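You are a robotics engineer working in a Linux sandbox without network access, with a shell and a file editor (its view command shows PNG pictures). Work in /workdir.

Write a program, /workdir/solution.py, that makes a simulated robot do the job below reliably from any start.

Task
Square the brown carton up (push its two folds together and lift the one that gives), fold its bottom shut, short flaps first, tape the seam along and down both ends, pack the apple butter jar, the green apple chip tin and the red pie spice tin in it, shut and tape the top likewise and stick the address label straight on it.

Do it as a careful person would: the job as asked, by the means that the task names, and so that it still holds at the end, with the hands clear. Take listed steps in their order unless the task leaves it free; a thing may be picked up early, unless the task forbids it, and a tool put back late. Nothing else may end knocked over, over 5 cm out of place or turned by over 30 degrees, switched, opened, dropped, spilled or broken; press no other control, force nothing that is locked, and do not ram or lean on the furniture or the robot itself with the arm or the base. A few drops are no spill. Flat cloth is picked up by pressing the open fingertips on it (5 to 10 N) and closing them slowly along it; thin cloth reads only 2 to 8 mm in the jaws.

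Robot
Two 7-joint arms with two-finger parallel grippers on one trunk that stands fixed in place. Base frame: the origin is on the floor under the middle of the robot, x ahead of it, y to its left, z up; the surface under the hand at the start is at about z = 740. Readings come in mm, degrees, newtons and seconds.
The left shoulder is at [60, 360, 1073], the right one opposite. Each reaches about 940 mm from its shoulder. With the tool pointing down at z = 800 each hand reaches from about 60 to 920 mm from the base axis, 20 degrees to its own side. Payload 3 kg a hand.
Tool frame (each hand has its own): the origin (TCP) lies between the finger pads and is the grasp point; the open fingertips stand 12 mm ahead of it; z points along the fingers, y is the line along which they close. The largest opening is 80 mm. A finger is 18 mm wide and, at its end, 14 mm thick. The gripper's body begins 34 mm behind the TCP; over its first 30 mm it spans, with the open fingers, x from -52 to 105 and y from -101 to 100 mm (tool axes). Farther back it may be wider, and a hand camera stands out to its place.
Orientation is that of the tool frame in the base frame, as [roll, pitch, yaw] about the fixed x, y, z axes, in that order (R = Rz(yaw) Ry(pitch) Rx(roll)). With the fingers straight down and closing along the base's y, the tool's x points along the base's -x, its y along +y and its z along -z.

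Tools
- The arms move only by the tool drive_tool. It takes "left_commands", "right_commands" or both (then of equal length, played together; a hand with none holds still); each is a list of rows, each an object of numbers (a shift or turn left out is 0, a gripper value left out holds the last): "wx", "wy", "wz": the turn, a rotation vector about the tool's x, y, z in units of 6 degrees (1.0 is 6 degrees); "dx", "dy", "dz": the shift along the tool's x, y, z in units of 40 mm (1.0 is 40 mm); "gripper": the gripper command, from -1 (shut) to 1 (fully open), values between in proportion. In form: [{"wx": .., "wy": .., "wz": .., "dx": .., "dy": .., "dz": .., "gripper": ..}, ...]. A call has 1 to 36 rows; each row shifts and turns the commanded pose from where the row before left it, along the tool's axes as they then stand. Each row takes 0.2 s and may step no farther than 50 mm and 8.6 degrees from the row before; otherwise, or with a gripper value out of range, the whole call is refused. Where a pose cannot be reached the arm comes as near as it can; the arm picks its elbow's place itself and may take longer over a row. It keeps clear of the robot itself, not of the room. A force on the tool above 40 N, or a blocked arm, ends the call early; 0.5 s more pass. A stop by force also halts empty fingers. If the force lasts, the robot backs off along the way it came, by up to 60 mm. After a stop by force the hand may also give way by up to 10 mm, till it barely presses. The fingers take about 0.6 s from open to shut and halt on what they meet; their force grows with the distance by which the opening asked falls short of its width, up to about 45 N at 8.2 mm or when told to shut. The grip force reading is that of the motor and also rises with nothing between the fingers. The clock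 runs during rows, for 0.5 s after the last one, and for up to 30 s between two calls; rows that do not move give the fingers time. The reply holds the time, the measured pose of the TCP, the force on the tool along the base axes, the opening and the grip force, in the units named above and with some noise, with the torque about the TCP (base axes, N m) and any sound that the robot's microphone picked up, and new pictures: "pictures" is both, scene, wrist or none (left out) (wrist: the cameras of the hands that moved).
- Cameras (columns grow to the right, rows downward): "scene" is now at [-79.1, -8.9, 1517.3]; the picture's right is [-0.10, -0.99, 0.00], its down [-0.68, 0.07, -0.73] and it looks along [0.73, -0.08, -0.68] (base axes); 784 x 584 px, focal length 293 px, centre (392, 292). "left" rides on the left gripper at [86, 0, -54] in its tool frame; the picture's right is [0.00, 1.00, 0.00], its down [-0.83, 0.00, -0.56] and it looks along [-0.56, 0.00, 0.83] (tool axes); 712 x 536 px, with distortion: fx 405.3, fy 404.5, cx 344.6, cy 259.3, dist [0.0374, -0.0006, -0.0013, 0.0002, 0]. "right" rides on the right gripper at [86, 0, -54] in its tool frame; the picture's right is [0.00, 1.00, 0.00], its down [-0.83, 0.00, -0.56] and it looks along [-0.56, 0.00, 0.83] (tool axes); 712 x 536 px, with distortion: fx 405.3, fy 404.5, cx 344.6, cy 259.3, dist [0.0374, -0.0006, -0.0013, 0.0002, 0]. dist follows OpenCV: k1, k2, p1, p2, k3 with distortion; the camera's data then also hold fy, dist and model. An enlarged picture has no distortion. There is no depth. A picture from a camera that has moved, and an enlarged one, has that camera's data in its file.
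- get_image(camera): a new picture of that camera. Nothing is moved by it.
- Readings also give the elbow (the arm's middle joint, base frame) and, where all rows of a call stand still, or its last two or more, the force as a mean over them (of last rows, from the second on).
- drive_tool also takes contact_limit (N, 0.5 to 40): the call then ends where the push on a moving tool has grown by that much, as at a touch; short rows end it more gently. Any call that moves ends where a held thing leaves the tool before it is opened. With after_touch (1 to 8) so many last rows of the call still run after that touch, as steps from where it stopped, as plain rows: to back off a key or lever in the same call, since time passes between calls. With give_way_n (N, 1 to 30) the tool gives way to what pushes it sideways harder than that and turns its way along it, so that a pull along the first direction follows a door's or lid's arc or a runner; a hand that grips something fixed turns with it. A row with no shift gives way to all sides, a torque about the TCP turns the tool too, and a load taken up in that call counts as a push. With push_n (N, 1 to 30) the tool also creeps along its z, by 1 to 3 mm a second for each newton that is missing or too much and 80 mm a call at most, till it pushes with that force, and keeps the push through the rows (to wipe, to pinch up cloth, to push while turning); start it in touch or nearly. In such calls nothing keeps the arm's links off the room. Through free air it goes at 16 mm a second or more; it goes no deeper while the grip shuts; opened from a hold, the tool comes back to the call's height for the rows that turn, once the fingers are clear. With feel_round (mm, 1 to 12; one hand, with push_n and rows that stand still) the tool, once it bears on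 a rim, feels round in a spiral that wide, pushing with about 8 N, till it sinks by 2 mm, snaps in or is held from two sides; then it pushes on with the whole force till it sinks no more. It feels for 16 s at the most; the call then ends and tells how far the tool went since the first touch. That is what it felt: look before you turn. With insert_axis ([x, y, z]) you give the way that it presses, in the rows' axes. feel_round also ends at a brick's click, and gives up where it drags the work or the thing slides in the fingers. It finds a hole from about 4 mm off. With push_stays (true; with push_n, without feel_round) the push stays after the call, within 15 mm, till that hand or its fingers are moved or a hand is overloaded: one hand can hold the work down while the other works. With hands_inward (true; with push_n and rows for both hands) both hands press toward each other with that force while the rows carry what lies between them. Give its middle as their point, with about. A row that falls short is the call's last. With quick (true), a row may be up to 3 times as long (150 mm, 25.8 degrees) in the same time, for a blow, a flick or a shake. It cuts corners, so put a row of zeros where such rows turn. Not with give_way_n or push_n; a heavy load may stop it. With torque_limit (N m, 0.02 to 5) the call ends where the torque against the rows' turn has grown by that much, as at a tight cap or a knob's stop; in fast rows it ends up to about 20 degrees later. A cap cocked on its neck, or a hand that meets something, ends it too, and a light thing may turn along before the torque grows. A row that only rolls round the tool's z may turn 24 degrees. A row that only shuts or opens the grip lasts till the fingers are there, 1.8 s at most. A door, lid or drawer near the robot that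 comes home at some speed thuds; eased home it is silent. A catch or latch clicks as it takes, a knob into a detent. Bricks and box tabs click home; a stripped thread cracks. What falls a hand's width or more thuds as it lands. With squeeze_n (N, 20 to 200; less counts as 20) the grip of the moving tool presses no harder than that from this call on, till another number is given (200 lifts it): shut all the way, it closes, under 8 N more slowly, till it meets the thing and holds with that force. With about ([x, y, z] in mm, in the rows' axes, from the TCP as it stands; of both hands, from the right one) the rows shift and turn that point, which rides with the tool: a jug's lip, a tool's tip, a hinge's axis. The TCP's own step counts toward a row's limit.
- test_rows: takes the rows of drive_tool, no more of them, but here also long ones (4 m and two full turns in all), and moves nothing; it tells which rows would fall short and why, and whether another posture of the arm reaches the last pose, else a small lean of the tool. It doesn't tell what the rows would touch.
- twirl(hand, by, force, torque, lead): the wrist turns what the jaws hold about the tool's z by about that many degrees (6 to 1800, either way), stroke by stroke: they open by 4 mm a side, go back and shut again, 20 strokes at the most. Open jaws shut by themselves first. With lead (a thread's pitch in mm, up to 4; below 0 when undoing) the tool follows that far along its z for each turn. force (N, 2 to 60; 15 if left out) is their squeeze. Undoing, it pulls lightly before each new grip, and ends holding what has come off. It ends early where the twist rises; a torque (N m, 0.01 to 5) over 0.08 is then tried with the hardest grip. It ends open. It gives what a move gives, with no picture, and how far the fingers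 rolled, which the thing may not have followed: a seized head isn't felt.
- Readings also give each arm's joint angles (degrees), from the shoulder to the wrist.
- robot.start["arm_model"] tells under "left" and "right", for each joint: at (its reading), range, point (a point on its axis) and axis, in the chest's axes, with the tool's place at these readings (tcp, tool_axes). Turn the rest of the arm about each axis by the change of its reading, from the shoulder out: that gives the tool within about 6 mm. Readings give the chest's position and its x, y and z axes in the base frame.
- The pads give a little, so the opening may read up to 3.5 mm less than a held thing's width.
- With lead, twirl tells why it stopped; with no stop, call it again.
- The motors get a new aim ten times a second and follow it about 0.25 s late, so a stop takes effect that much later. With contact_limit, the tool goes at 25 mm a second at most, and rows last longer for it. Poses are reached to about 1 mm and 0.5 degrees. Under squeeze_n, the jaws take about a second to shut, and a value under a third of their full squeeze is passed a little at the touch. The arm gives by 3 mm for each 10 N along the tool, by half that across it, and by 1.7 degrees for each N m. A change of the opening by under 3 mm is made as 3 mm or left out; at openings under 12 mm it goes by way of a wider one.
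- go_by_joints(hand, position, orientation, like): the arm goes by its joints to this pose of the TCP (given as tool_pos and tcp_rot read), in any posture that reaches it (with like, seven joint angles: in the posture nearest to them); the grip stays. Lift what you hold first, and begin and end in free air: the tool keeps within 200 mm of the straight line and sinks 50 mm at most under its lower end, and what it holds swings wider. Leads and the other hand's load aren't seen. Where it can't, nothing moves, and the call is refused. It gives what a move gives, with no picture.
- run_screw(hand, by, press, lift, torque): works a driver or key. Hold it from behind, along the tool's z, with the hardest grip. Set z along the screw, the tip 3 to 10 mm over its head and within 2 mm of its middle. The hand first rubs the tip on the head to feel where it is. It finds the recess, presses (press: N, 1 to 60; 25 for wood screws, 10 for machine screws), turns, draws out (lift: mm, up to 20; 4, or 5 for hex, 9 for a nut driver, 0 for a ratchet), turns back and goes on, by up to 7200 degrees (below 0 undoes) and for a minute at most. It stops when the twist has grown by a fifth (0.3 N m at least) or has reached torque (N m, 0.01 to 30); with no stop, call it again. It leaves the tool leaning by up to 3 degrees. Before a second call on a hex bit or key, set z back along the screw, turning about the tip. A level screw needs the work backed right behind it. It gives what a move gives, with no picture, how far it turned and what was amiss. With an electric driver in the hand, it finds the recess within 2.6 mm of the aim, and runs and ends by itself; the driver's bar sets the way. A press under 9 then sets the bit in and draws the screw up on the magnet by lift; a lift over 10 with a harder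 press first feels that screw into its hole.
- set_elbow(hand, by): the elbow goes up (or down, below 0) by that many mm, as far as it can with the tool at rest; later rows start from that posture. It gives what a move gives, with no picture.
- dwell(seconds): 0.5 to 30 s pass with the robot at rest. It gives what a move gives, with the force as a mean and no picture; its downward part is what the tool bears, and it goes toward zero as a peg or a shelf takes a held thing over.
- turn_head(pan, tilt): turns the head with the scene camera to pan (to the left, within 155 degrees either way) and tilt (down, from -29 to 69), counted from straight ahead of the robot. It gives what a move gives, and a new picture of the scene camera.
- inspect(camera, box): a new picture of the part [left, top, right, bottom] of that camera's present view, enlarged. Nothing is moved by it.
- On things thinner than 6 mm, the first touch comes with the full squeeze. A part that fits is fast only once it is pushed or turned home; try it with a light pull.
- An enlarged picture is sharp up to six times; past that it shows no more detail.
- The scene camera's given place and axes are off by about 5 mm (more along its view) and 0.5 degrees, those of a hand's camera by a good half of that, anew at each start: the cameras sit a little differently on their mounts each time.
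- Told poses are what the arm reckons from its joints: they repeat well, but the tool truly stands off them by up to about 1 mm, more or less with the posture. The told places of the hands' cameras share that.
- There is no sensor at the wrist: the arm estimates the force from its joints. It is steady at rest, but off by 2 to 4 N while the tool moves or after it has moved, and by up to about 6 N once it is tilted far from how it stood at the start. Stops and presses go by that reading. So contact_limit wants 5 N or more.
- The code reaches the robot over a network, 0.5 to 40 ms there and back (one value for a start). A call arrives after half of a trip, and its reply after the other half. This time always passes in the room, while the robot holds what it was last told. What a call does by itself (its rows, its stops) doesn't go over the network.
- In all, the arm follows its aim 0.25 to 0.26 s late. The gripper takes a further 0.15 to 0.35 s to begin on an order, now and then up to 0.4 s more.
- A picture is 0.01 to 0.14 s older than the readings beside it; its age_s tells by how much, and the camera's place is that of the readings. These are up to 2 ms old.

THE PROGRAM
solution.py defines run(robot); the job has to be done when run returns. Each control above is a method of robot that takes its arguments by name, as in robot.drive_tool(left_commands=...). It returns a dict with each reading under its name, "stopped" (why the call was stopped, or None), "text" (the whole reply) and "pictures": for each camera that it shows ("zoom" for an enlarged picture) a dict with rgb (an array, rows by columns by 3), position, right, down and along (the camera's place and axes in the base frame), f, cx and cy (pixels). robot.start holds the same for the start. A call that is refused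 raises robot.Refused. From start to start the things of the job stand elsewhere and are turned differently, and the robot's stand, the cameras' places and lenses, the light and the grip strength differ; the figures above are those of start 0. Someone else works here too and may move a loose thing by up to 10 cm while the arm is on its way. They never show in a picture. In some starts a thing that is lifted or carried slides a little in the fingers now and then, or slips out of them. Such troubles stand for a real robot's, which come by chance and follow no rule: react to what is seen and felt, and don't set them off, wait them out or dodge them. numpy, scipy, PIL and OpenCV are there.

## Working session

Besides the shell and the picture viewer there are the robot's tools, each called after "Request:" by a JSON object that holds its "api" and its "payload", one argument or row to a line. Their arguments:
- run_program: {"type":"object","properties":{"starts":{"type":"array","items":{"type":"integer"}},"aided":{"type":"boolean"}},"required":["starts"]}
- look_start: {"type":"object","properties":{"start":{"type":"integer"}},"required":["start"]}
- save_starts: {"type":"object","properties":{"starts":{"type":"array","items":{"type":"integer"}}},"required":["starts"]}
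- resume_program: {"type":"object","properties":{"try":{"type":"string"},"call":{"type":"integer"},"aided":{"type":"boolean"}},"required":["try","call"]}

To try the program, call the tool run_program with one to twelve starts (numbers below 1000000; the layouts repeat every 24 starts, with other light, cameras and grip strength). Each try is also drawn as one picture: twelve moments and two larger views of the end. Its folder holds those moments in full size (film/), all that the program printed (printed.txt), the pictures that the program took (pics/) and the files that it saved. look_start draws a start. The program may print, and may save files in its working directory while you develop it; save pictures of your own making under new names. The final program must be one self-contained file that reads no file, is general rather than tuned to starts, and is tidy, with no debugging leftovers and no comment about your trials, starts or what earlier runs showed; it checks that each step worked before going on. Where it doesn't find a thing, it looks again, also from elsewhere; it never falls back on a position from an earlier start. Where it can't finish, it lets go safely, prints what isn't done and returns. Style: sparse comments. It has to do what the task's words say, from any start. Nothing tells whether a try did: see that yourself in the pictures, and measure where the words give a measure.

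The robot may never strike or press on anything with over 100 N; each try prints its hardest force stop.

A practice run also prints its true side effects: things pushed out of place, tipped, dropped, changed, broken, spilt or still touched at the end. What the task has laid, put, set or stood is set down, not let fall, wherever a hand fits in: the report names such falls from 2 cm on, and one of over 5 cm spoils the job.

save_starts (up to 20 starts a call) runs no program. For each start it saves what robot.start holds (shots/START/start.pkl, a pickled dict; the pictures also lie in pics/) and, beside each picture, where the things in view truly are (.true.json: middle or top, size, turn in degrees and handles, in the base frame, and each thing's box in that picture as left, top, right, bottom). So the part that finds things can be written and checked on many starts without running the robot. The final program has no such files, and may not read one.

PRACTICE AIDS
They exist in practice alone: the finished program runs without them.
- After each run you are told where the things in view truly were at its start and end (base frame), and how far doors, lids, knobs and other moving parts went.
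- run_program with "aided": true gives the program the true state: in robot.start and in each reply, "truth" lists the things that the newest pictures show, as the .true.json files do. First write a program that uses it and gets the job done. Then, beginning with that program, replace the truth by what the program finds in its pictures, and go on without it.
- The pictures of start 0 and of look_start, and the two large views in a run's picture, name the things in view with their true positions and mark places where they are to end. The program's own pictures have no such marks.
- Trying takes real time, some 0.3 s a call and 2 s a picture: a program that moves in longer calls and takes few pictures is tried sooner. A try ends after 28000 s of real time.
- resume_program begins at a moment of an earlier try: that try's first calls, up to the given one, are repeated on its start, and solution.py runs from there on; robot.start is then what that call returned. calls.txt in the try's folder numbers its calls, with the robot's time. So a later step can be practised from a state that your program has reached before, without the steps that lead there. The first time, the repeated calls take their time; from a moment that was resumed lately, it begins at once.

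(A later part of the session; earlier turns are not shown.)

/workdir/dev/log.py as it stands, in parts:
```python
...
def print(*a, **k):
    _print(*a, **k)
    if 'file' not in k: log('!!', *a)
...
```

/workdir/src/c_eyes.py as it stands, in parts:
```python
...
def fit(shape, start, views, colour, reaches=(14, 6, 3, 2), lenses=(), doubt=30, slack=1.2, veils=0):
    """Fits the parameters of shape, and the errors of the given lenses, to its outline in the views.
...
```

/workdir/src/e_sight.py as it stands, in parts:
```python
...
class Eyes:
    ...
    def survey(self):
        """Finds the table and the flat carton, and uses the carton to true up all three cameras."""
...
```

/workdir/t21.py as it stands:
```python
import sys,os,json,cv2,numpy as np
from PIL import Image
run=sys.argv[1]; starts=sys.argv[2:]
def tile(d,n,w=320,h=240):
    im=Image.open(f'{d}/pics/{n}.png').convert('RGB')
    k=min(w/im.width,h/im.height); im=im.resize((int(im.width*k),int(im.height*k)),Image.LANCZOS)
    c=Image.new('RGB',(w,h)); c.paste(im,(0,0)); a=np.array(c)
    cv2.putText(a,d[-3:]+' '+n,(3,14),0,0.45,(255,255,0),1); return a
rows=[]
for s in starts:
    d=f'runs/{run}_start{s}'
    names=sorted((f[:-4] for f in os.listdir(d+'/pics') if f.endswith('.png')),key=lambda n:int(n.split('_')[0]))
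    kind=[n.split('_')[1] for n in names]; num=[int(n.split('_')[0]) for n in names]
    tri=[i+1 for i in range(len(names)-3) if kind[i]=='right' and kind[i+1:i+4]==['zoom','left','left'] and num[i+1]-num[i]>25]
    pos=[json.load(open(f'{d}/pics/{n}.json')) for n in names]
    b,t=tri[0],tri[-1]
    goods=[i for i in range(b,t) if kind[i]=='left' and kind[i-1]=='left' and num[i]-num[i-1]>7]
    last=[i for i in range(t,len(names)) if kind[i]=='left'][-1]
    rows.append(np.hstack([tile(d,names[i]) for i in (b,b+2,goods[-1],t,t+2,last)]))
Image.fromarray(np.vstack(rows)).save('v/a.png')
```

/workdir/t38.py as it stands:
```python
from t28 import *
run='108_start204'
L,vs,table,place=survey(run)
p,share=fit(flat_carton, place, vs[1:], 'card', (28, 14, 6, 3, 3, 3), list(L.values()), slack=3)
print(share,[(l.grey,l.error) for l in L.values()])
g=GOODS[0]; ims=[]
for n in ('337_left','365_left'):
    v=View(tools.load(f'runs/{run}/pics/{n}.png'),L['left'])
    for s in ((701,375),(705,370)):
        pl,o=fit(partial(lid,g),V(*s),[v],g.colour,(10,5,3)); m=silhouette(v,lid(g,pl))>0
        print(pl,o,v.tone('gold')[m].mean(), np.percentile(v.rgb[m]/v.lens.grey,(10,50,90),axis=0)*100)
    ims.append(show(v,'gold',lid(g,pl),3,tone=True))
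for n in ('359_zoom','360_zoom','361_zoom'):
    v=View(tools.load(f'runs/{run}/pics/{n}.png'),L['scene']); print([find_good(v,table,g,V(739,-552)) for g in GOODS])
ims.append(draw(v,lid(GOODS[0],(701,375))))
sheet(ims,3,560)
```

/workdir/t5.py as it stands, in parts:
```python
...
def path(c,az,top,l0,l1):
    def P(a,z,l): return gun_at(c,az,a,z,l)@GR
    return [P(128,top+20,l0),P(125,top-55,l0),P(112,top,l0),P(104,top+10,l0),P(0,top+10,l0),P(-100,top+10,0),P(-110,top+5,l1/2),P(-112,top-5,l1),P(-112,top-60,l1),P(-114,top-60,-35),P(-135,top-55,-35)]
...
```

```bash
cd /workdir; cat src/j_pack.py src/z_run.py; cat src/b_things.py
```

```text
# ---------------------------------------------------------------- turning over and packing

def stands_on_end(job):
    """From the head, the carton looks much the same either way up, so a hand looks from the side too."""
    shapes = (lambda p: carton_on_end(p[:3], p[3:]), lambda p: standing_carton(p[:3], p[3:], 90, False))
    options = dict(reaches=(30, 20, 10, 5, 3, 3), doubt=V(30, 30, 15, 2, 2, 2, 2), slack=3)
    job.arms.home()
    views = [job.eyes.zoom_at(job.box, 220, 260), job.eyes.look_over('left', job.box, 450, 220, job.box[2] + 90)]
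    job.arms.home()
    for shifts in ((0,), (-70, 0, 70)):
        fits = [(*fit(shape, V(*job.box + shift, *OPEN), views, 'card', **options), k)
                for k, shape in enumerate(shapes) for shift in block(shifts, shifts, (0,))]
        found, share, k = max(fits, key=lambda f: f[1])
        if share > 0.6:
            job.box = found[:3]
            return k == 0
    raise Trouble('the carton is not seen standing')


def tip_on_end(job):
    """Two level hands take the carton by its long walls and turn it a quarter, its bottom going away."""
    locate_standing(job, SHUT, close=True)
    job.tipped = True
    arms, start = job.arms, job.box.copy()
    ahead, left = heading(start[2]), heading(start[2] + 90)
    back, up = 62, 150
    reach = HALF_LENGTH + CARD / 2 + back
    end = V(job.site.work[0] + 60, max(100, job.site.work[1] + 40), TABLE)

    def hands(legs, off):
        """Each leg: the angle turned, the height of the grip and how far it has come to the end."""
        grip = level(start) - back * ahead
        return [[pose(grip + t * (end - grip) + z * Z + side * (85.5 + off) * left, rot(left, angle - 20) @ aim(-side * left, Z))
                 for angle, z, t in legs] for side in (1, -1)]

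    arms.move(*hands([(0, 240, 0)], 55), jaws={'left': 34, 'right': 34})
    arms.move(*hands([(0, up, 0)], 16), step=25)
    arms.move(*hands([(0, up, 0)], -4), step=5, wait=2)
    way = [(a, up * cos(a) + reach * sin(a) + 14, a / 90) for a in range(0, 91, 10)]
    arms.move(*hands(way, -4), step=15, turn=6)
    arms.move(*hands([(90, reach - 1, 1)], -4), step=4, wait=1)
    arms.move(*hands([(90, reach - 1, 1)], 10), step=5)
    arms.move(*hands([(90, reach + 50, 1)], 30), step=25)
    job.box = V(*(end + (LONG_HINGE + FLAP - up) * ahead)[:2], start[2])
    if not stands_on_end(job):
        raise Trouble('the carton has not turned over')


def stand_upright(job):
    arms, work, ahead = job.arms, job.site.work, heading(job.box[2])
    T = hang_by_flap(job, level(job.box, TABLE + 2 * HALF_LENGTH + CARD / 2) - SHORT_HINGE * ahead, ahead)
    hanging = pose(level(job.box, TABLE + 270), down(job.box[2] + 90))
    U = pose(level(work, TABLE + 150) + HALF_LENGTH * heading(work[2]), down(work[2] + 90))
    way = [shifted(T, 50 * Z), between(shifted(T, 90 * Z), hanging, 0.5), hanging, shifted(U, 45 * Z)]
    arms.go('left', way, step=25, turn=6)
    arms.go('left', U, step=8, wait=2)
    arms.grip('left', 30)
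    arms.go('left', shifted(U, 60 * Z), step=15)
    job.box = work.copy()
    if stands_on_end(job):
        raise Trouble('the carton has not come upright')


def turn_over(job):
    """After a mishap the carton may stand either way up; the fingers then feel for its shut flaps."""
    if stands_on_end(job):
        stand_upright(job)
    elif not job.tipped or hold_flaps(job):
        tip_on_end(job)
        stand_upright(job)
    job.bottom_up, job.flaps = False, OPEN


def spread_long_flaps(job):
    """Bends them outward, so that the hand's body can come down to the rim."""
    def at(hand, angle, off=0, up=0):
        inward = heading(job.box[2] + (-90 if hand == 'left' else 90))
        along, inner = sin(angle) * inward + cos(angle) * Z, cos(angle) * inward - sin(angle) * Z
        point = level(job.box, job.rim() + up) - HALF_WIDTH * inward + 48 * along + (1.75 + off) * inner
        return touching(aim(sin(20) * inward - cos(20) * Z, -inward), point, inner)

    arms = job.arms
    locate_standing(job, job.flaps, close=True)
    arms.move(*[[at(h, 0, -30, 120), at(h, 0, 16, 50)] for h in HANDS], jaws={'left': 60, 'right': 60})
    arms.move(*[[at(h, 0, 16)] + [at(h, a) for a in range(-10, -101, -15)] for h in HANDS], step=10, wait=2)
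    arms.move(*[[at(h, -70), at(h, -45, 5), at(h, -45, 5, 100), HOME[h]] for h in HANDS], step=25)
    locate_standing(job, SPREAD, OPEN)
    if job.flaps[[LEFT, RIGHT]].max() > -30:
        raise Trouble('the long flaps have not stayed spread')


def erect_long_flaps(job):
    """Pushes them just past upright; they spring back to lean out a little, clear of the short flaps."""
    def at(hand, angle, off=0, up=0):
        inward = heading(job.box[2] + (-90 if hand == 'left' else 90))
        along, outer = sin(angle) * inward + cos(angle) * Z, sin(angle) * Z - cos(angle) * inward
        R = aim(sin(22) * inward - cos(22) * Z, -inward)
        point = level(job.box, job.rim() + up) - (HALF_WIDTH + off) * inward + 52 * along + 1.75 * outer
        return pose(point - R @ V(-9, 0, TIP), R)

    arms = job.arms
    locate_standing(job, job.flaps)
    arms.move(*[[at(h, -50, 35, 100), at(h, -50, 35)] for h in HANDS], jaws={'left': 60, 'right': 60}, step=30)
    arms.move(*[[at(h, a) for a in np.linspace(-50, 7, 6)] for h in HANDS], step=12, wait=2)
    arms.move(*[[at(h, -38), at(h, -38, 20, 100), HOME[h]] for h in HANDS], step=25)
    locate_standing(job, SPREAD / 4, SPREAD)
    if job.flaps[[LEFT, RIGHT]].min() < -25:
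        raise Trouble('the long flaps have not come up')


def goods_inside(job):
    """The goods seen in the open carton, each with its place along it."""
    inside = {}
    for side in (180, 90):
        view = job.eyes.look_over('left', job.box, 350, 100, job.box[2] + side)
        for good in GOODS:
            plan = Plan((job.box[0] - 100, job.box[0] + 100), (job.box[1] - 70, job.box[1] + 70), TABLE + good.height)
            for blob in plan.blobs(plan.tone(view, good.colour) > 0.5, 500, 14)[:1]:
                place, share = fit(lambda p: placed(pose(6 * Z), lid(good, p)), blob.mean(0), [view], good.colour)
                inside[good] = level((place if share > 0.5 else blob.mean(0)) - job.box[:2], 0) @ heading(job.box[2])
        if job.lifted in inside:
            break
    return inside


def beside_carton(job, good, start):
    """Where to raise a good: well in from the table's edges and within reach, in case it falls and rolls."""
    best = V((job.eyes.table.front + 830) / 2, job.box[1] + 300, 0)
    for spot in sorted(best + block(range(-90, 61, 15), (-30, 0, 30), (0,)), key=partial(apart, best)):
        end = Clasp(*spot[:2], start.z, job.box[2] + 180, start.tilt)
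        free = all(apart(spot, place) > 85 for other, place in job.goods.items() if other != good)
        if free and leeway('left', clasp_pose(end), clasp_pose(end, 190)) > 10:
            return end
    return start


def pack_good(good, job):
    """The jar goes to the far end, the green tin to the near one and the small red tin between them."""
    arms = job.arms
    locate_standing(job, job.flaps)
    inside = goods_inside(job) if job.lifted == good else job.packed
    if good not in inside:
        locate_goods(job)
        start = packing_clasp(good, job.obstacles())
        if start is None:
            put_aside(job, list(job.goods))
            raise Trouble(f'there was no room for the hand at the {good.name}')
        way = carrying_way(job, good, start, beside_carton(job, good, start))
        take_good(job, good, approach(job, good, start))
        job.lifted = good
        arms.go('left', way, step=20, turn=6)
        lower_into_box(job, good, np.mean(list(inside.values())) if len(inside) == 2 else good.along)
        inside = goods_inside(job)
    if good not in inside:
        raise Trouble(f'the {good.name} is not seen in the carton')
    job.packed = inside
    del job.goods[good]


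def lower_into_box(job, good, along):
    """Goes as deep as the hand's body lets it, which comes to lie on the spread flaps."""
    arms, T, width = job.arms, job.arms.aimed['left'], job.arms.opening('left')
    z = job.rim() + 2 - 37 * cos(good.tilt) + 22 * abs(sin(good.tilt))
    high = job.rim() + FLAP + good.height + 15
    arms.go('left', pose(level(T[:3, 3], high), T[:3, :3]), step=25)
    for across in (0, 12, -12):
        U = clasp_pose((*job.on_box(along, across, z), job.box[2] + 180, good.tilt))
        arms.go('left', [pose(level(U[:3, 3], max(z + 62, arms.aimed['left'][2, 3])), U[:3, :3]), shifted(U, 62 * Z)], step=25, wait=1)
        if not holds(arms, good):
            raise Trouble(f'the {good.name} slipped out of the fingers')
        if not arms.go('left', U, step=5, wait=1, contact_limit=14) or arms.pose('left')[2, 3] < z + 12:
            break
        arms.go('left', shifted(U, 62 * Z), step=15)
    else:
        raise Trouble(f'there is no room for the {good.name} in the carton')
    push = 12 if abs(good.tilt) > 10 else 20
    arms.go('left', [], wait=5, push_n=push, push_stays=True)
    arms.go('left', [], jaws=width + 12, wait=5, push_n=push)
    arms.sync('left')
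    arms.go('left', pose(level(U[:3, 3], high), U[:3, :3]), step=25)


# ---------------------------------------------------------------- the job

STEPS = (  # what it is, how it is done and how often it may be tried
    ('finding the things', look_round, 2),
    ('making room', make_room, 6),
    ('squaring the carton up', square_up, 4),
    ('standing it bottom up', stand_bottom_up, 3),
    ('folding the bottom shut', fold_flaps, 4),
    ('taping the bottom', tape_seam, 3),
    ('turning the carton over', turn_over, 5),
    ('spreading the top flaps', spread_long_flaps, 3),
    *((f'packing the {good.name}', partial(pack_good, good), 8) for good in GOODS),
    ('raising the top flaps', erect_long_flaps, 3),
    ('folding the top shut', fold_flaps, 4),
    ('taping the top', tape_seam, 3),
    ('sticking the label on', stick_label, 1),
    ('pressing the label down', press_label, 2),
    ('putting the tape gun back', return_gun, 3))


def run(robot):
    job = Job(robot)
    for k, (_, step, tries) in enumerate(STEPS):
        try:
            job.attempt(step, tries)
        except Exception as trouble:
            print(f'Stopped: {trouble}. Not done: {", ".join(name for name, _, _ in STEPS[k:])}.')
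            job.arms.let_go()
            return
    print('The carton is packed, taped and labelled.')


# ---------------------------------------------------------------- the things

HALF_LENGTH, HALF_WIDTH, CARD = 101.7, 71.7, 3.4
LONG_HINGE, SHORT_HINGE, FLAP = 51.0, 47.3, 70.3
FAR, LEFT, NEAR, RIGHT = range(4)
OPEN, SPREAD, SPRUNG, SHUT = V(0, 0, 0, 0), V(0, -48, 0, -48), V(85, 41, 85, 41), V(90, 90, 90, 90)
LABEL_Z = TABLE + 75

# The tape gun, in its own frame
HUB, ROLL_RADIUS, ROLLER, ROLLER_RADIUS = V(37.1, 9, 0), 54, V(141.5, -51.9, -1), 12
HANDLE = np.vstack([block((-150.5, -18.5), (-24.6, -12.2), (-14, 10)), block((-146.5, -22.5), (-28.6, -8.2), (-14, 10)),
                    block((-146.5, -22.5), (-24.6, -12.2), (-18, 14))])
ROLL = drum(HUB, ROLL_RADIUS, (-24, 24))
TAPE_END = np.vstack([drum(ROLLER, ROLLER_RADIUS, (-24, 22)), drum(HUB + 44 * heading(35), 10, (-24, 24))])
PLATE = np.array([(x, y, -29) for x, y in ((-40, 22), (-40, -33), (70, 23), (150, -47), (143, -57))], float)

# along: its place on the carton's length; tilt: how the hand leans to keep off the short flaps
Good = namedtuple('Good', 'name colour body_colour radius height lid_radius lid_height along tilt')
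GOODS = (Good('apple butter jar', 'gold', 'warm', 26, 66, 24.5, 13, 64, -19),
         Good('green apple chip tin', 'green', 'green', 27, 70, 27, 24, -55, 35),
         Good('red pie spice tin', 'red', 'red', 22, 55, 22, 22, 5, 3))
OPEN_CARTON = namedtuple('Obstacle', 'radius height')(140, 175)


def carton(corner=90, plus=OPEN, minus=OPEN):
    """Walls and flaps as slabs about the carton's middle: x along the long walls, z through the tube.

    corner is the angle between the walls. plus and minus give how far the flaps at either end of z
    are folded in, for the walls at +x, +y, -x and -y.
    """
    slant = 70 * heading(corner)
    corners = [100 * X - slant, 100 * X + slant, -100 * X + slant, -100 * X - slant]
    slabs = []
    for i in range(4):
        a, b = corners[i], corners[(i + 1) % 4]
        along, half = unit(b - a), np.linalg.norm(b - a) / 2
        out = np.cross(along, Z)
        middle = (a + b) / 2 + out * CARD / 2
        hinge = LONG_HINGE if i % 2 else SHORT_HINGE
        skin = (-CARD / 2, CARD / 2)
        slabs.append(middle + block((-half, half), skin, (-hinge, hinge)) @ np.array([along, out, Z]))
        for up, folded in ((Z, plus[i]), (-Z, minus[i])):
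            axes = np.array([along, cos(folded) * out + sin(folded) * up, cos(folded) * up - sin(folded) * out])
            slabs.append(middle + hinge * up + block((3 - half, half - 3), skin, (0, FLAP)) @ axes)
    return slabs


def placed(T, solids):
    return [carry(T, solid) for solid in solids]


def lying_carton(place, corner):
    """On a long wall; place gives the tube's middle and the way from the left fold to the right one."""
    return placed(standing(place, TABLE + CARD + 70 * sin(corner)) @ pose(R=rot(X, 90)), carton(corner))


def flat_carton(place):
    return lying_carton(place, 2)


def standing_carton(place, flaps, corner, bottom_up):
    """Bottom up, it stands on its open top flaps; else on its shut bottom."""
    z = TABLE + LONG_HINGE + (FLAP if bottom_up else CARD / 2)
    return placed(standing(place, z), carton(corner, flaps, OPEN if bottom_up else SHUT))


def carton_on_end(place, flaps):
    """Standing on a short wall, its shut bottom ahead."""
    return placed(standing(place, TABLE + HALF_LENGTH + CARD / 2) @ pose(R=rot(Y, 90)), carton(90, SHUT, flaps))


def lid(good, place):
    return [drum(place, good.lid_radius, (TABLE + good.height - good.lid_height, TABLE + good.height - 0.5))]


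def fallen_frame(good, place):
    """place gives the middle of a good that lies on its side, and the way from its lid to its foot."""
    return standing(place, TABLE + good.radius) @ pose(good.height / 2 * X, rot(Y, -90))


def fallen_good(good, place):
    """Its parts on either side of the paper band."""
    top = drum((0, 0), good.lid_radius, (0.6 * good.height, good.height - 0.5))
    return placed(fallen_frame(good, place), [top, drum((0, 0), good.radius, (1, 13))])


def gun_frame(place):
    """x runs from the handle to the roller, y to the side of the roll.

    If the gun has fallen, place also gives how far its nose rises and how far it leans off the rim
    of its roll: by 90 onto its plate, by -90 onto its other side.
    """
    if len(place) == 3:
        return standing(place, TABLE + 29)
    rise, lean = place[3:]
    hub = standing(place, TABLE + ROLL_RADIUS * abs(cos(lean)) + (24 + 4 * sin(lean) ** 4) * abs(sin(lean)))
    return hub @ pose(R=rot(Y, -rise) @ rot(X, lean - 90)) @ pose(-HUB)


def gun_red_parts(place):
    return placed(gun_frame(place), [HANDLE, drum(HUB, 37.6, (24,))])


def gun_parts(place):
    return placed(gun_frame(place), [HANDLE, ROLL, TAPE_END, PLATE])


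def label_sheet(place):
    return placed(standing(place, LABEL_Z), [block((-57, 57), (-38, 38), (0,))])


def feeder(label):
    return placed(standing(label), [block((-34, 86), (-59, 59), (0, LABEL_Z - TABLE))])
```

```bash
cd /workdir; cat t14.py t28.py | head -80; python3 t38.py; ls runs/108_start204/pics | head -30; cat runs/108_start204/printed.txt
```

```text
from lib import *
def survey(run, k=0):
    L={'scene': Lens(6, 0.6), 'left': Lens(3, 0.35), 'right': Lens(3, 0.35)}
    fs=[f for f in sorted(glob.glob(f'runs/{run}/pics/*.png'), key=lambda f:int(os.path.basename(f).split('_')[0])) if not os.path.basename(f).startswith('000')][6*k:6*k+6]
    vs=[View(tools.load(f), L[{'zoom':'scene'}.get(f[:-4].split('_')[-1], f[:-4].split('_')[-1])]) for f in fs]
    wide=vs[0]; table=find_table(wide); place=find_flat_carton(wide,table)
    around = Plan((table.front + 10, place[0] + 200), (place[1] - 350, place[1] + 350), TABLE, 8).points
    vs[2].learn_grey(around.reshape(-1,3)); vs[4].learn_grey(around.reshape(-1,3))
    return L,vs,table,place
if __name__=='__main__':
    L,vs,table,place=survey('079_start121')
    print(place,true_flat(121),table.front,table.left,[l.grey for l in L.values()])
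    p,share=fit(flat_carton, place, vs[1:], 'card', (28, 14, 6, 3, 2, 2), list(L.values()))
    print(p,share,[l.error for l in L.values()])
    for v in vs[1:]:
        o=Outline(v,v.tone('card'),flat_carton(p),2); m=o.misfit(np.vstack(flat_carton(p)))
        print(o.count,o.keep.sum(),(abs(m)<1.2+.7/o.scale).sum())
    sheet([show(v,'card',flat_carton(p),2,tone=True) for v in vs[1:]],3,520)
from lib import *
from t14 import survey
STANCES = ((0, 90), (-3, -90), (22, 0), (18, 35), (18, -35), (-10, 0))
def sight(views, table):
    def shares(place): return [fit(gun_parts, place, [view], 'vivid', (3,), doubt=1, slack=2, veils=1)[1] for view in views]
    plan = table_plan(table, TABLE + 30)
    bars = [rectangle(blob) for view in views for blob in plan.blobs(plan.tone(view, 'red') > 0.5, 1000, 8)[:3]]
    starts = []
    for (middle, azimuth, length, width), turn, stance in itertools.product(bars, (0, 180), STANCES):
        if length > 1.5 * width:
            offset = carry(gun_frame(V(0, 0, azimuth + turn, *stance)), V(-95, -18, -2))
            starts.append(V(*middle - offset[:2], azimuth + turn, *stance))
    places = [fit(gun_parts, start, views, 'vivid', (35, 20, 12, 6, 3, 2), doubt=V(30,30,30,3,3), veils=1)[0] for start in starts]
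    places.sort(key=lambda p: -sum(shares(p)))
    return places, shares
def vw(run, name):
    if not glob.glob(f'runs/{run}/state_look.json'):
        L,vs,table,place=survey(run)
        json.dump(dict(lenses={k:(l.grey.tolist(),l.error.tolist()) for k,l in L.items()}, table=[float(table.front),float(table.left),None if table.leaflet is None else table.leaflet.tolist()]),open(f'runs/{run}/state_look.json','w'))
    return view_of(run,name)
def table_of(run):
    t=state(run)['table']; return Table(t[0],t[1],None if t[2] is None else np.array(t[2]))
CASES=(('103_start192',['565_right','567_right']),('103_start199',['318_right','320_right']),('102_start123',['184_right','186_right']),('102_start120',['180_right','182_right']),('101_start186',['223_right','225_right']),('100_start186',['215_right','218_right']))
if __name__=='__main__':
    ims=[]
    for run,ns in CASES:
        vs=[vw(run,n) for n in ns]
        t=time.time(); P,sh=sight(vs,table_of(run)); print(run,'%.1f s'%(time.time()-t),len(P))
        for p in P[:8:2]: print('  ',p,np.array(sh(p))*100)
        ims+=[draw(v,gun_parts(P[0])) for v in vs]
    sheet(ims,4,470)
0.984 [(array([140.6, 133.1, 127.5], dtype=float32), array([-2.2, -5. ,  9.5, -0.2,  0.4,  0.1])), (array([123.8, 120.1, 112.7], dtype=float32), array([-1.9,  3.7,  9.7,  0.1, -0. , -0.2])), (array([146.4, 139. , 133.4], dtype=float32), array([ 0.9,  1.3, -1.3, -0.2, -0.1, -0.1]))]
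[702.7 374.9] 1.0 0.9469797 [[ 78.5  61.5   4. ]
 [107.1  88.5  30.5]
 [126.3 105.7  37.8]]
[702.7 374.9] 1.0 0.9469797 [[ 78.5  61.5   4. ]
 [107.1  88.5  30.5]
 [126.3 105.7  37.8]]
[702.7 375. ] 1.0 0.9494778 [[ 88.7  70.1   5.3]
 [120.9 100.4  35.5]
 [143.5 120.5  43.7]]
[702.7 375. ] 1.0 0.9494778 [[ 88.7  70.1   5.3]
 [120.9 100.4  35.5]
 [143.5 120.5  43.7]]
[array([692.7, 370. ]), array([497.4, 373.5]), array([595.3, 369. ])]
[array([692.8, 370.1]), array([497.4, 373.4]), array([595.4, 369. ])]
[array([692.7, 370.1]), array([497.3, 373.5]), array([595.3, 369.1])]
000_left.json
000_left.png
000_right.json
000_right.png
000_scene.json
000_scene.png
002_scene.json
002_scene.png
003_zoom.json
003_zoom.png
005_left.json
005_left.png
008_left.json
008_left.png
012_right.json
012_right.png
014_right.json
014_right.png
017_zoom.json
017_zoom.png
018_zoom.json
018_zoom.png
019_zoom.json
019_zoom.png
020_zoom.json
020_zoom.png
021_zoom.json
021_zoom.png
022_zoom.json
022_zoom.png
Trying again: the apple butter jar is not where it was
Trying again: the apple butter jar is not where it was
Trying again: the apple butter jar is not where it was
Trying again: the apple butter jar is not where it was
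Trying again: the apple butter jar is not where it was
Trying again: the apple butter jar is not where it was
Trying again: the apple butter jar is not where it was
Stopped: the apple butter jar is not where it was. Not done: packing the apple butter jar, packing the green apple chip tin, packing the red pie spice tin, raising the top flaps, folding the top shut, taping the top, sticking the label on, pressing the label down, putting the tape gun back.
```

```bash
cd /workdir; cat > t39.py <<'E'
from t28 import *
import sys
from multiprocessing import Pool
def one(run):
    try:
        L,vs,table,place=survey(run)
        p,share=fit(flat_carton, place, vs[1:], 'card', (28, 14, 6, 3, 3, 3), list(L.values()), slack=3)
        return run,share,[l.error.copy() for l in L.values()],place,p
    except Exception as e:
        return run,0,str(e),0,0
runs=[os.path.basename(d) for r in ('097','098','103','108') for d in sorted(glob.glob(f'runs/{r}_start*')) if os.path.isdir(d)]
with Pool(4) as P: R=P.map(one,runs)
for run,share,e,a,b in R:
    if share: print(run[-3:],'%.2f'%share,*[' '.join('%5.1f'%x for x in k[:3])+' |' for k in e],np.round(b[:2]))
E=np.array([r[2] for r in R if r[1]]); print(E.mean(0)); print(E.std(0))
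E
nproc; python3 t39.py
```

```text
2
166 1.00   2.2  -3.1  11.3 |   1.2  -4.0   0.3 |   0.3  -0.2   2.5 | [591. 112.]
167 1.00   0.2   4.3  -2.5 |   2.0   2.4   1.3 |  -2.1   1.7   2.8 | [725. -25.]
168 1.00   0.2   0.4  -1.8 |   0.3  -0.4   1.5 |  -0.8   0.1   0.1 | [ 652. -102.]
169 1.00  -0.2  -0.9   5.0 |   2.5  -0.1  -1.8 |   0.3   1.3   3.3 | [ 729. -110.]
170 1.00   0.3   1.2  11.2 |   0.2   1.4   0.1 |  -0.1  -0.5   2.6 | [688. -13.]
171 1.00  -2.6   0.6   4.9 |  -1.7   3.7   1.7 |  -2.3   1.9   2.4 | [681.  40.]
172 1.00  -4.1   7.9   6.8 |  -0.8  -2.2  -3.8 |  -0.5  -1.7   0.4 | [689. -79.]
173 1.00   1.7  -9.6  13.1 |  -1.1  -0.2   4.2 |   5.0  -0.7   0.7 | [696.   7.]
174 1.00  -0.6  -1.4  14.3 |   1.6  -0.8  -0.7 |  -0.4   1.9  -0.4 | [670.  15.]
175 1.00  -2.4   0.0   7.6 |  -0.6   2.0  -3.5 |  -2.2   0.6  -3.8 | [710.  95.]
176 0.99  -2.9   4.6   4.0 |  -3.9  -0.1   0.6 |  -1.3   2.2  -3.0 | [671. -36.]
177 1.00  -3.2  -4.7   5.6 |   0.6   4.8   1.6 |  -2.0  -2.6  -4.4 | [601. -65.]
178 1.00   1.4  -1.0   1.6 |   2.8  -2.8  -1.6 |  -0.6  -3.5   1.9 | [650.  10.]
179 1.00  -0.1  -1.7   7.8 |   2.4  -0.1   3.5 |  -1.0  -0.1   0.9 | [595. -20.]
180 1.00  -0.9   2.2   2.0 |   3.1   3.1   0.0 |  -2.3  -1.5   4.4 | [ 635. -111.]
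181 1.00  -2.0  -5.2  -1.0 |   1.0   0.5   1.3 |   1.5   3.4   1.7 | [643. -48.]
182 1.00  -2.4  -0.1   4.4 |  -2.1   1.4   1.0 |   1.9  -3.2  -0.6 | [632.  47.]
183 1.00  -1.4  -0.1  -2.5 |  -2.3  -2.0   4.1 |  -1.1  -0.1   4.0 | [ 655. -116.]
184 0.99  -0.6  -0.3  -0.1 |  -2.4   0.9  -2.6 |  -0.5   0.9   3.5 | [719.  31.]
185 1.00   1.0  -2.3  -0.6 |   0.4   0.8   5.9 |  -0.3  -0.5   3.6 | [653. -72.]
186 1.00  -0.9  -1.3   5.6 |   0.7   1.3   2.2 |  -2.1  -1.0  -1.6 | [641.  -9.]
187 0.99   0.8  -0.6   8.8 |  -2.8  -1.7   1.1 |  -2.8  -0.1   1.0 | [659. -71.]
188 1.00  -1.6   1.3   6.4 |   2.3   0.9   4.5 |   1.2  -0.4  -4.5 | [714. -19.]
189 1.00   2.8   0.1   6.3 |  -1.4  -1.1   1.7 |   0.2  -0.5   3.6 | [704. -11.]
190 1.00   0.7   0.9   3.9 |   0.6   0.4  -1.1 |  -0.8  -2.0   4.7 | [589. 110.]
191 1.00   1.6  -0.2   8.0 |   2.1  -2.1  -2.0 |   2.5   2.2   0.6 | [725. -25.]
192 1.00   1.2  -2.2   8.7 |   0.0  -2.0   0.6 |   1.8   0.3  -1.5 | [ 653. -103.]
193 1.00   0.7   1.9  12.3 |  -1.0   0.9  -2.2 |  -1.5   0.1  -2.5 | [ 731. -110.]
194 1.00  -0.2  -1.8   8.0 |   1.7   1.5   3.3 |  -3.6   2.2   0.0 | [689. -13.]
195 1.00  -3.5   1.0  -3.2 |   0.8   0.0  -2.5 |  -1.7   1.3   1.0 | [680.  40.]
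196 1.00  -1.8   1.6   4.5 |  -1.5  -0.3  -1.3 |  -2.3   0.7   0.4 | [690. -78.]
197 1.00   1.9  -3.6   6.2 |  -0.0   0.2  -1.3 |   0.5   0.9  -5.2 | [696.   6.]
198 1.00   0.0   5.0  -3.3 |   3.6  -0.4  -0.9 |   3.2  -0.2  -3.2 | [669.  13.]
199 1.00   1.7   2.3  -6.6 |   1.0   2.2   5.2 |   1.9   2.3   2.5 | [710.  94.]
200 1.00  -0.1   2.5   9.6 |  -1.0   0.5   3.4 |  -0.9  -0.6   5.0 | [670. -35.]
201 1.00  -0.0  -0.7  11.6 |   2.3   0.5   5.9 |  -1.7   2.0   2.4 | [602. -64.]
202 1.00   1.8   2.9   7.9 |   2.0  -1.1   1.1 |   3.3   1.7   0.6 | [650.  11.]
203 1.00   0.8   0.2   3.7 |   1.6   0.7   0.3 |  -0.7  -0.2  -0.0 | [595. -20.]
204 0.98  -2.2  -5.0   9.5 |  -1.9   3.7   9.7 |   0.9   1.3  -1.3 | [ 636. -110.]
205 1.00   0.3  -3.3  -3.4 |   0.1   2.1   2.1 |   1.3  -2.2  -2.4 | [644. -48.]
206 1.00  -4.7   0.7   2.2 |   1.7   0.8  -4.4 |  -1.3   1.0   5.7 | [632.  48.]
207 1.00  -3.1  -2.7   6.0 |   1.4  -0.7   4.3 |   4.0  -0.1  -7.0 | [ 654. -116.]
208 0.99  -0.9  -6.4  10.1 |   0.5   0.4  -0.0 |  -0.1  -2.0  -5.3 | [720.  32.]
209 1.00  -0.2   1.3  -2.8 |   1.0   0.8   2.3 |  -0.4  -0.9   1.0 | [654. -70.]
210 1.00   0.8   0.9   2.5 |   1.0  -0.4   1.5 |  -2.0   1.8  -1.5 | [641.  -9.]
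211 1.00   3.6  -1.5  10.4 |   1.2   2.6   0.8 |   0.1   1.9  -2.0 | [658. -71.]
212 1.00  -0.7   5.2  -4.6 |   0.8   1.3  -5.5 |  -2.6  -0.6   3.3 | [714. -18.]
213 0.99  -0.8   0.3  13.6 |  -4.2   0.2   1.5 |  -0.9  -1.8  -5.5 | [704. -11.]
[[-0.4 -0.2  4.9  0.   0.   0. ]
 [ 0.3  0.4  0.9 -0.1  0.1  0. ]
 [-0.3  0.1  0.2 -0.1  0.   0. ]]
[[1.8 3.1 5.3 0.3 0.2 0.3]
 [1.8 1.7 2.9 0.2 0.2 0.2]
 [1.9 1.6 3.1 0.2 0.2 0.2]]
```

```bash
cd /workdir; cat src/d_arms.py; grep -n "approach(" src/*
```

```text
# ---------------------------------------------------------------- the arms

SHOULDER = V(60, -360, 1073)  # the right one; the left arm and its joint angles are its mirror image
LOWEST = V(-164, -99, -164, 6, -164, -33, -209)
HIGHEST = V(164, 99, 164, 174, 164, 179, 119)
HOME = {'left': pose((450, 450, 1050), down(180)), 'right': pose((450, -450, 1050), down(180))}
ASIDE = pose((280, -740, 1150), down(120))  # where the right hand waits while the left one works on its side
HOME_JOINTS = V(-13, -25, 0, 147, 0, 58, -13)
GIVE = 0.45  # mm that the arm yields for each newton
TIP = 12  # from the TCP to the fingertips


def postures(hand, T):
    """The elbow-up joint angles that reach T, and how far each set stays from its limits."""
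    def dot(a, b):
        return (a * b).sum(-1, keepdims=True)

    def angle(a, b, axis):
        return np.arctan2(dot(np.cross(a, b), axis), dot(a, b))

    if hand == 'left':
        T = np.diag([1, -1, 1, 1]) @ T @ np.diag([1, -1, 1, 1])
    q7 = np.radians(np.arange(LOWEST[6], HIGHEST[6], 3))[:, None]
    x, y, z = T[:3, :3].T
    offset = np.sin(q7) * y - np.cos(q7) * x
    wrist = T[:3, 3] - 210.4 * z - 88 * offset
    back = SHOULDER - wrist
    span, upper, fore = np.sqrt(dot(back, back)), math.hypot(316, 82.5), math.hypot(384, 82.5)
    found = []
    with np.errstate(invalid='ignore'):
        q4 = (2 * math.pi - math.atan2(316, 82.5) - math.atan2(384, 82.5)
              - np.arccos((upper ** 2 + fore ** 2 - span ** 2) / (2 * upper * fore)))
        off_line = np.arccos((fore ** 2 + span ** 2 - upper ** 2) / (2 * fore * span)) + math.atan2(82.5, 384)
        spread = np.arccos(-np.cos(off_line) * span / np.hypot(dot(back, z), dot(back, offset)))
        for side in (1, -1):
            q6 = (np.arctan2(dot(back, offset), dot(back, z)) + side * spread + math.pi / 2) % math.tau - math.pi / 2
            forearm = np.cos(q6) * z + np.sin(q6) * offset
            inward = unit(back - dot(back, forearm) * forearm)
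            upper_arm, elbow_axis = np.cos(q4) * forearm - np.sin(q4) * inward, np.cross(forearm, inward)
            lean = np.where(upper_arm[:, :1] < 0, -1, 1)
            q1 = np.arctan2(lean * upper_arm[:, 1:2], lean * upper_arm[:, :1])
            q3 = angle(np.hstack([-np.sin(q1), np.cos(q1), 0 * q1]), elbow_axis, upper_arm)
            q5 = angle(elbow_axis, np.cross(offset, z), forearm)
            found.append(np.degrees(np.hstack([q1, lean * np.arccos(upper_arm[:, 2:]), q3, q4, q5, q6, q7])))
    q = np.vstack(found)
    q = q[np.isfinite(q).all(1)]
    q = q[(abs(q[:, 1]) < 92) & (abs(q[:, 2]) < 110)]
    return q, np.minimum(np.minimum(q - LOWEST, HIGHEST - q).min(1), q[:, 3] - 30)


def leeway(hand, *poses):
    """Degrees to the nearest joint limit at the worst of the poses, in postures like the usual one."""
    def best(q, margin):
        return margin[(abs(q[:, 2]) < 45) & (abs(q[:, 4]) < 100)].max(initial=-1)
    return min(best(*postures(hand, T)) for T in poses)


def wrist_over(hand, T):
    """The leeway and the joint angles of the best posture with the wrist turned over and the elbow out."""
    return max(((margin, q.tolist()) for q, margin in zip(*postures(hand, T)) if q[4] < -60 and min(q[1], q[2]) > 0),
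               default=(-90, HOME_JOINTS))


class Arms:
    def __init__(self, robot):
        self.robot, self.last, self.heard = robot, robot.start, Counter()
        self.aimed = {hand: self.pose(hand) for hand in HANDS}

    def pose(self, hand):
        turn = Rotation.from_euler('xyz', self.last[hand + '_tcp_rot'], degrees=True)
        return pose(self.last[hand + '_tool_pos'], turn.as_matrix())

    def force(self, hand):
        return V(*self.last[hand + '_force'])

    def opening(self, hand):
        return self.last[hand + '_opening']

    def squeeze(self, hand):
        return self.last[hand + '_grasp_force']

    def joints(self, hand):
        return V(*self.last[hand + '_joint angles'])

    def call(self, name, **arguments):
        try:
            self.last = getattr(self.robot, name)(**arguments)
        except self.robot.Refused as refusal:
            raise OutOfReach(f'the robot refused a move ({refusal})') from None
        self.heard.update(re.findall(r'\b(?:rip|snap)\b', self.last['text']))
        return self.last

    def sync(self, *hands):
        for hand in hands or HANDS:
            self.aimed[hand] = self.pose(hand)

    def rows(self, ways, step, turn):
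        """Rows of equal number that take each hand through its poses."""
        rows, now = {hand: [] for hand in ways}, dict(self.aimed)
        for leg in range(max(map(len, ways.values()))):
            goal = {hand: way[leg] if leg < len(way) else now[hand] for hand, way in ways.items()}
            gaps = [gap(now[hand], goal[hand]) for hand in ways]
            n = max(1, math.ceil(max(max(mm / step, degrees / turn) for mm, degrees in gaps) - 1e-6))
            for hand in ways:
                path = [between(now[hand], goal[hand], k / n) for k in range(n + 1)]
                for A, B in zip(path, path[1:]):
                    D = inverse(A) @ B
                    values = [*D[:3, 3] / 40, *Rotation.from_matrix(D[:3, :3]).as_rotvec(degrees=True) / 6]
                    rows[hand].append(dict(zip(('dx', 'dy', 'dz', 'wx', 'wy', 'wz'), map(float, values))))
            now.update(goal)
        return rows, now

    def move(self, left=None, right=None, step=40, turn=8, jaws=None, wait=0, **options):
        """Takes one or both hands through poses, at most step mm and turn degrees in a row.

        Returns whether a contact_limit ended the move; any other stop is trouble.
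        """
        jaws = jaws or {}
        ways = {hand: [] for hand in jaws}
        for hand, way in zip(HANDS, (left, right)):
            if way is not None:
                ways[hand] = [way] if isinstance(way, np.ndarray) else list(way)
        rows, goal = self.rows(ways, step, turn)
        for hand in ways:
            rows[hand] += [{'dx': 0.0} for _ in range(max(wait, 0 if rows[hand] else 1))]
            if hand in jaws:
                rows[hand][0]['gripper'] = float(np.clip(jaws[hand] / 40 - 1, -1, 1))
        for first in range(0, len(rows[hand]), 36):
            reply = self.call('drive_tool', **{h + '_commands': rows[h][first:first + 36] for h in ways}, **options)
            if 'out of reach' in reply['text']:
                self.sync(*ways)
                raise OutOfReach('a pose was out of reach')
            if reply['stopped']:
                self.sync(*ways)
                if 'contact_limit' not in options:
                    raise Trouble(reply['stopped'])
                return True
        for hand in ways:
            along = goal[hand][:3, 2]
            crept = (self.pose(hand) - goal[hand])[:3, 3] @ along + GIVE * options.get('push_n', 0)
            self.aimed[hand] = shifted(goal[hand], crept * along) if 'push_n' in options else goal[hand]
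        return False

    def go(self, hand, way, jaws=None, **options):
        return self.move(**{hand: way}, jaws=None if jaws is None else {hand: jaws}, **options)

    def grip(self, hand, opening, wait=2):
        self.move(jaws={hand: opening}, wait=wait)
        return self.opening(hand)

    def reaches(self, hand, way):
        rows, _ = self.rows({hand: way}, 60, 20)
        return 'fall short' not in self.robot.test_rows(**{hand + '_commands': rows[hand]})['text']

    def swing(self, hand, T, like):
        """Goes through free air to T, into the posture nearest to those joint angles."""
        orientation = Rotation.from_matrix(T[:3, :3]).as_euler('xyz', degrees=True)
        reply = self.call('go_by_joints', hand=hand, position=T[:3, 3].tolist(), orientation=orientation.tolist(),
                          like=[float(q) for q in like])
        self.sync(hand)
        if reply['stopped']:
            raise Trouble(reply['stopped'])

    def home(self, *hands):
        """Rises clear of the work and goes to the side, where the head camera sees past the arm."""
        def away(hand):
            return max(gap(self.pose(hand), HOME[hand])) > 4

        hands, ways = hands or HANDS, {}
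        for hand in filter(away, hands):
            T = self.aimed[hand]
            if apart(T[:3, 3], HOME[hand][:3, 3]) > 20 and T[2, 3] < 1010:
                ways[hand] = [pose(level(T[:3, 3], 1020), T[:3, :3])]
            if abs(self.joints(hand)[4]) < 75 and self.joints(hand)[6] > -165:
                ways[hand] = ways.get(hand, []) + [HOME[hand]]
        if ways:
            with contextlib.suppress(OutOfReach):
                self.move(**ways, wait=1)
            self.sync(*ways)
        for hand in hands:
            if away(hand) or abs(self.joints(hand) - HOME_JOINTS).max() > 30:
                self.swing(hand, HOME[hand], HOME_JOINTS)

    def let_go(self):
        """Sets down whatever a hand holds, opens both and takes them clear, as far as they will go."""
        self.sync()
        for hand in HANDS:
            with contextlib.suppress(Trouble):
                T = self.aimed[hand]
                if self.squeeze(hand) > 12 and self.opening(hand) > 1.2:
                    self.go(hand, pose(level(T[:3, 3], TABLE + 35), T[:3, :3]), step=5, contact_limit=6)
                    self.grip(hand, self.opening(hand) + 20)
                if apart(T[:3, 3], HOME[hand][:3, 3]) > 20:
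                    self.go(hand, shifted(self.aimed[hand], -60 * T[:3, 2]), step=10)
        for hand in HANDS:
            with contextlib.suppress(Trouble):
                self.home(hand)
src/f_job.py:150:def approach(job, good, clasp):
src/f_job.py:231:    move_good(job, good, approach(job, good, start), end)
src/j_pack.py:151:        take_good(job, good, approach(job, good, start))
```

```bash
cd /workdir; python3 t21.py 108 202 203 205 206
```

```text
(no output)
```

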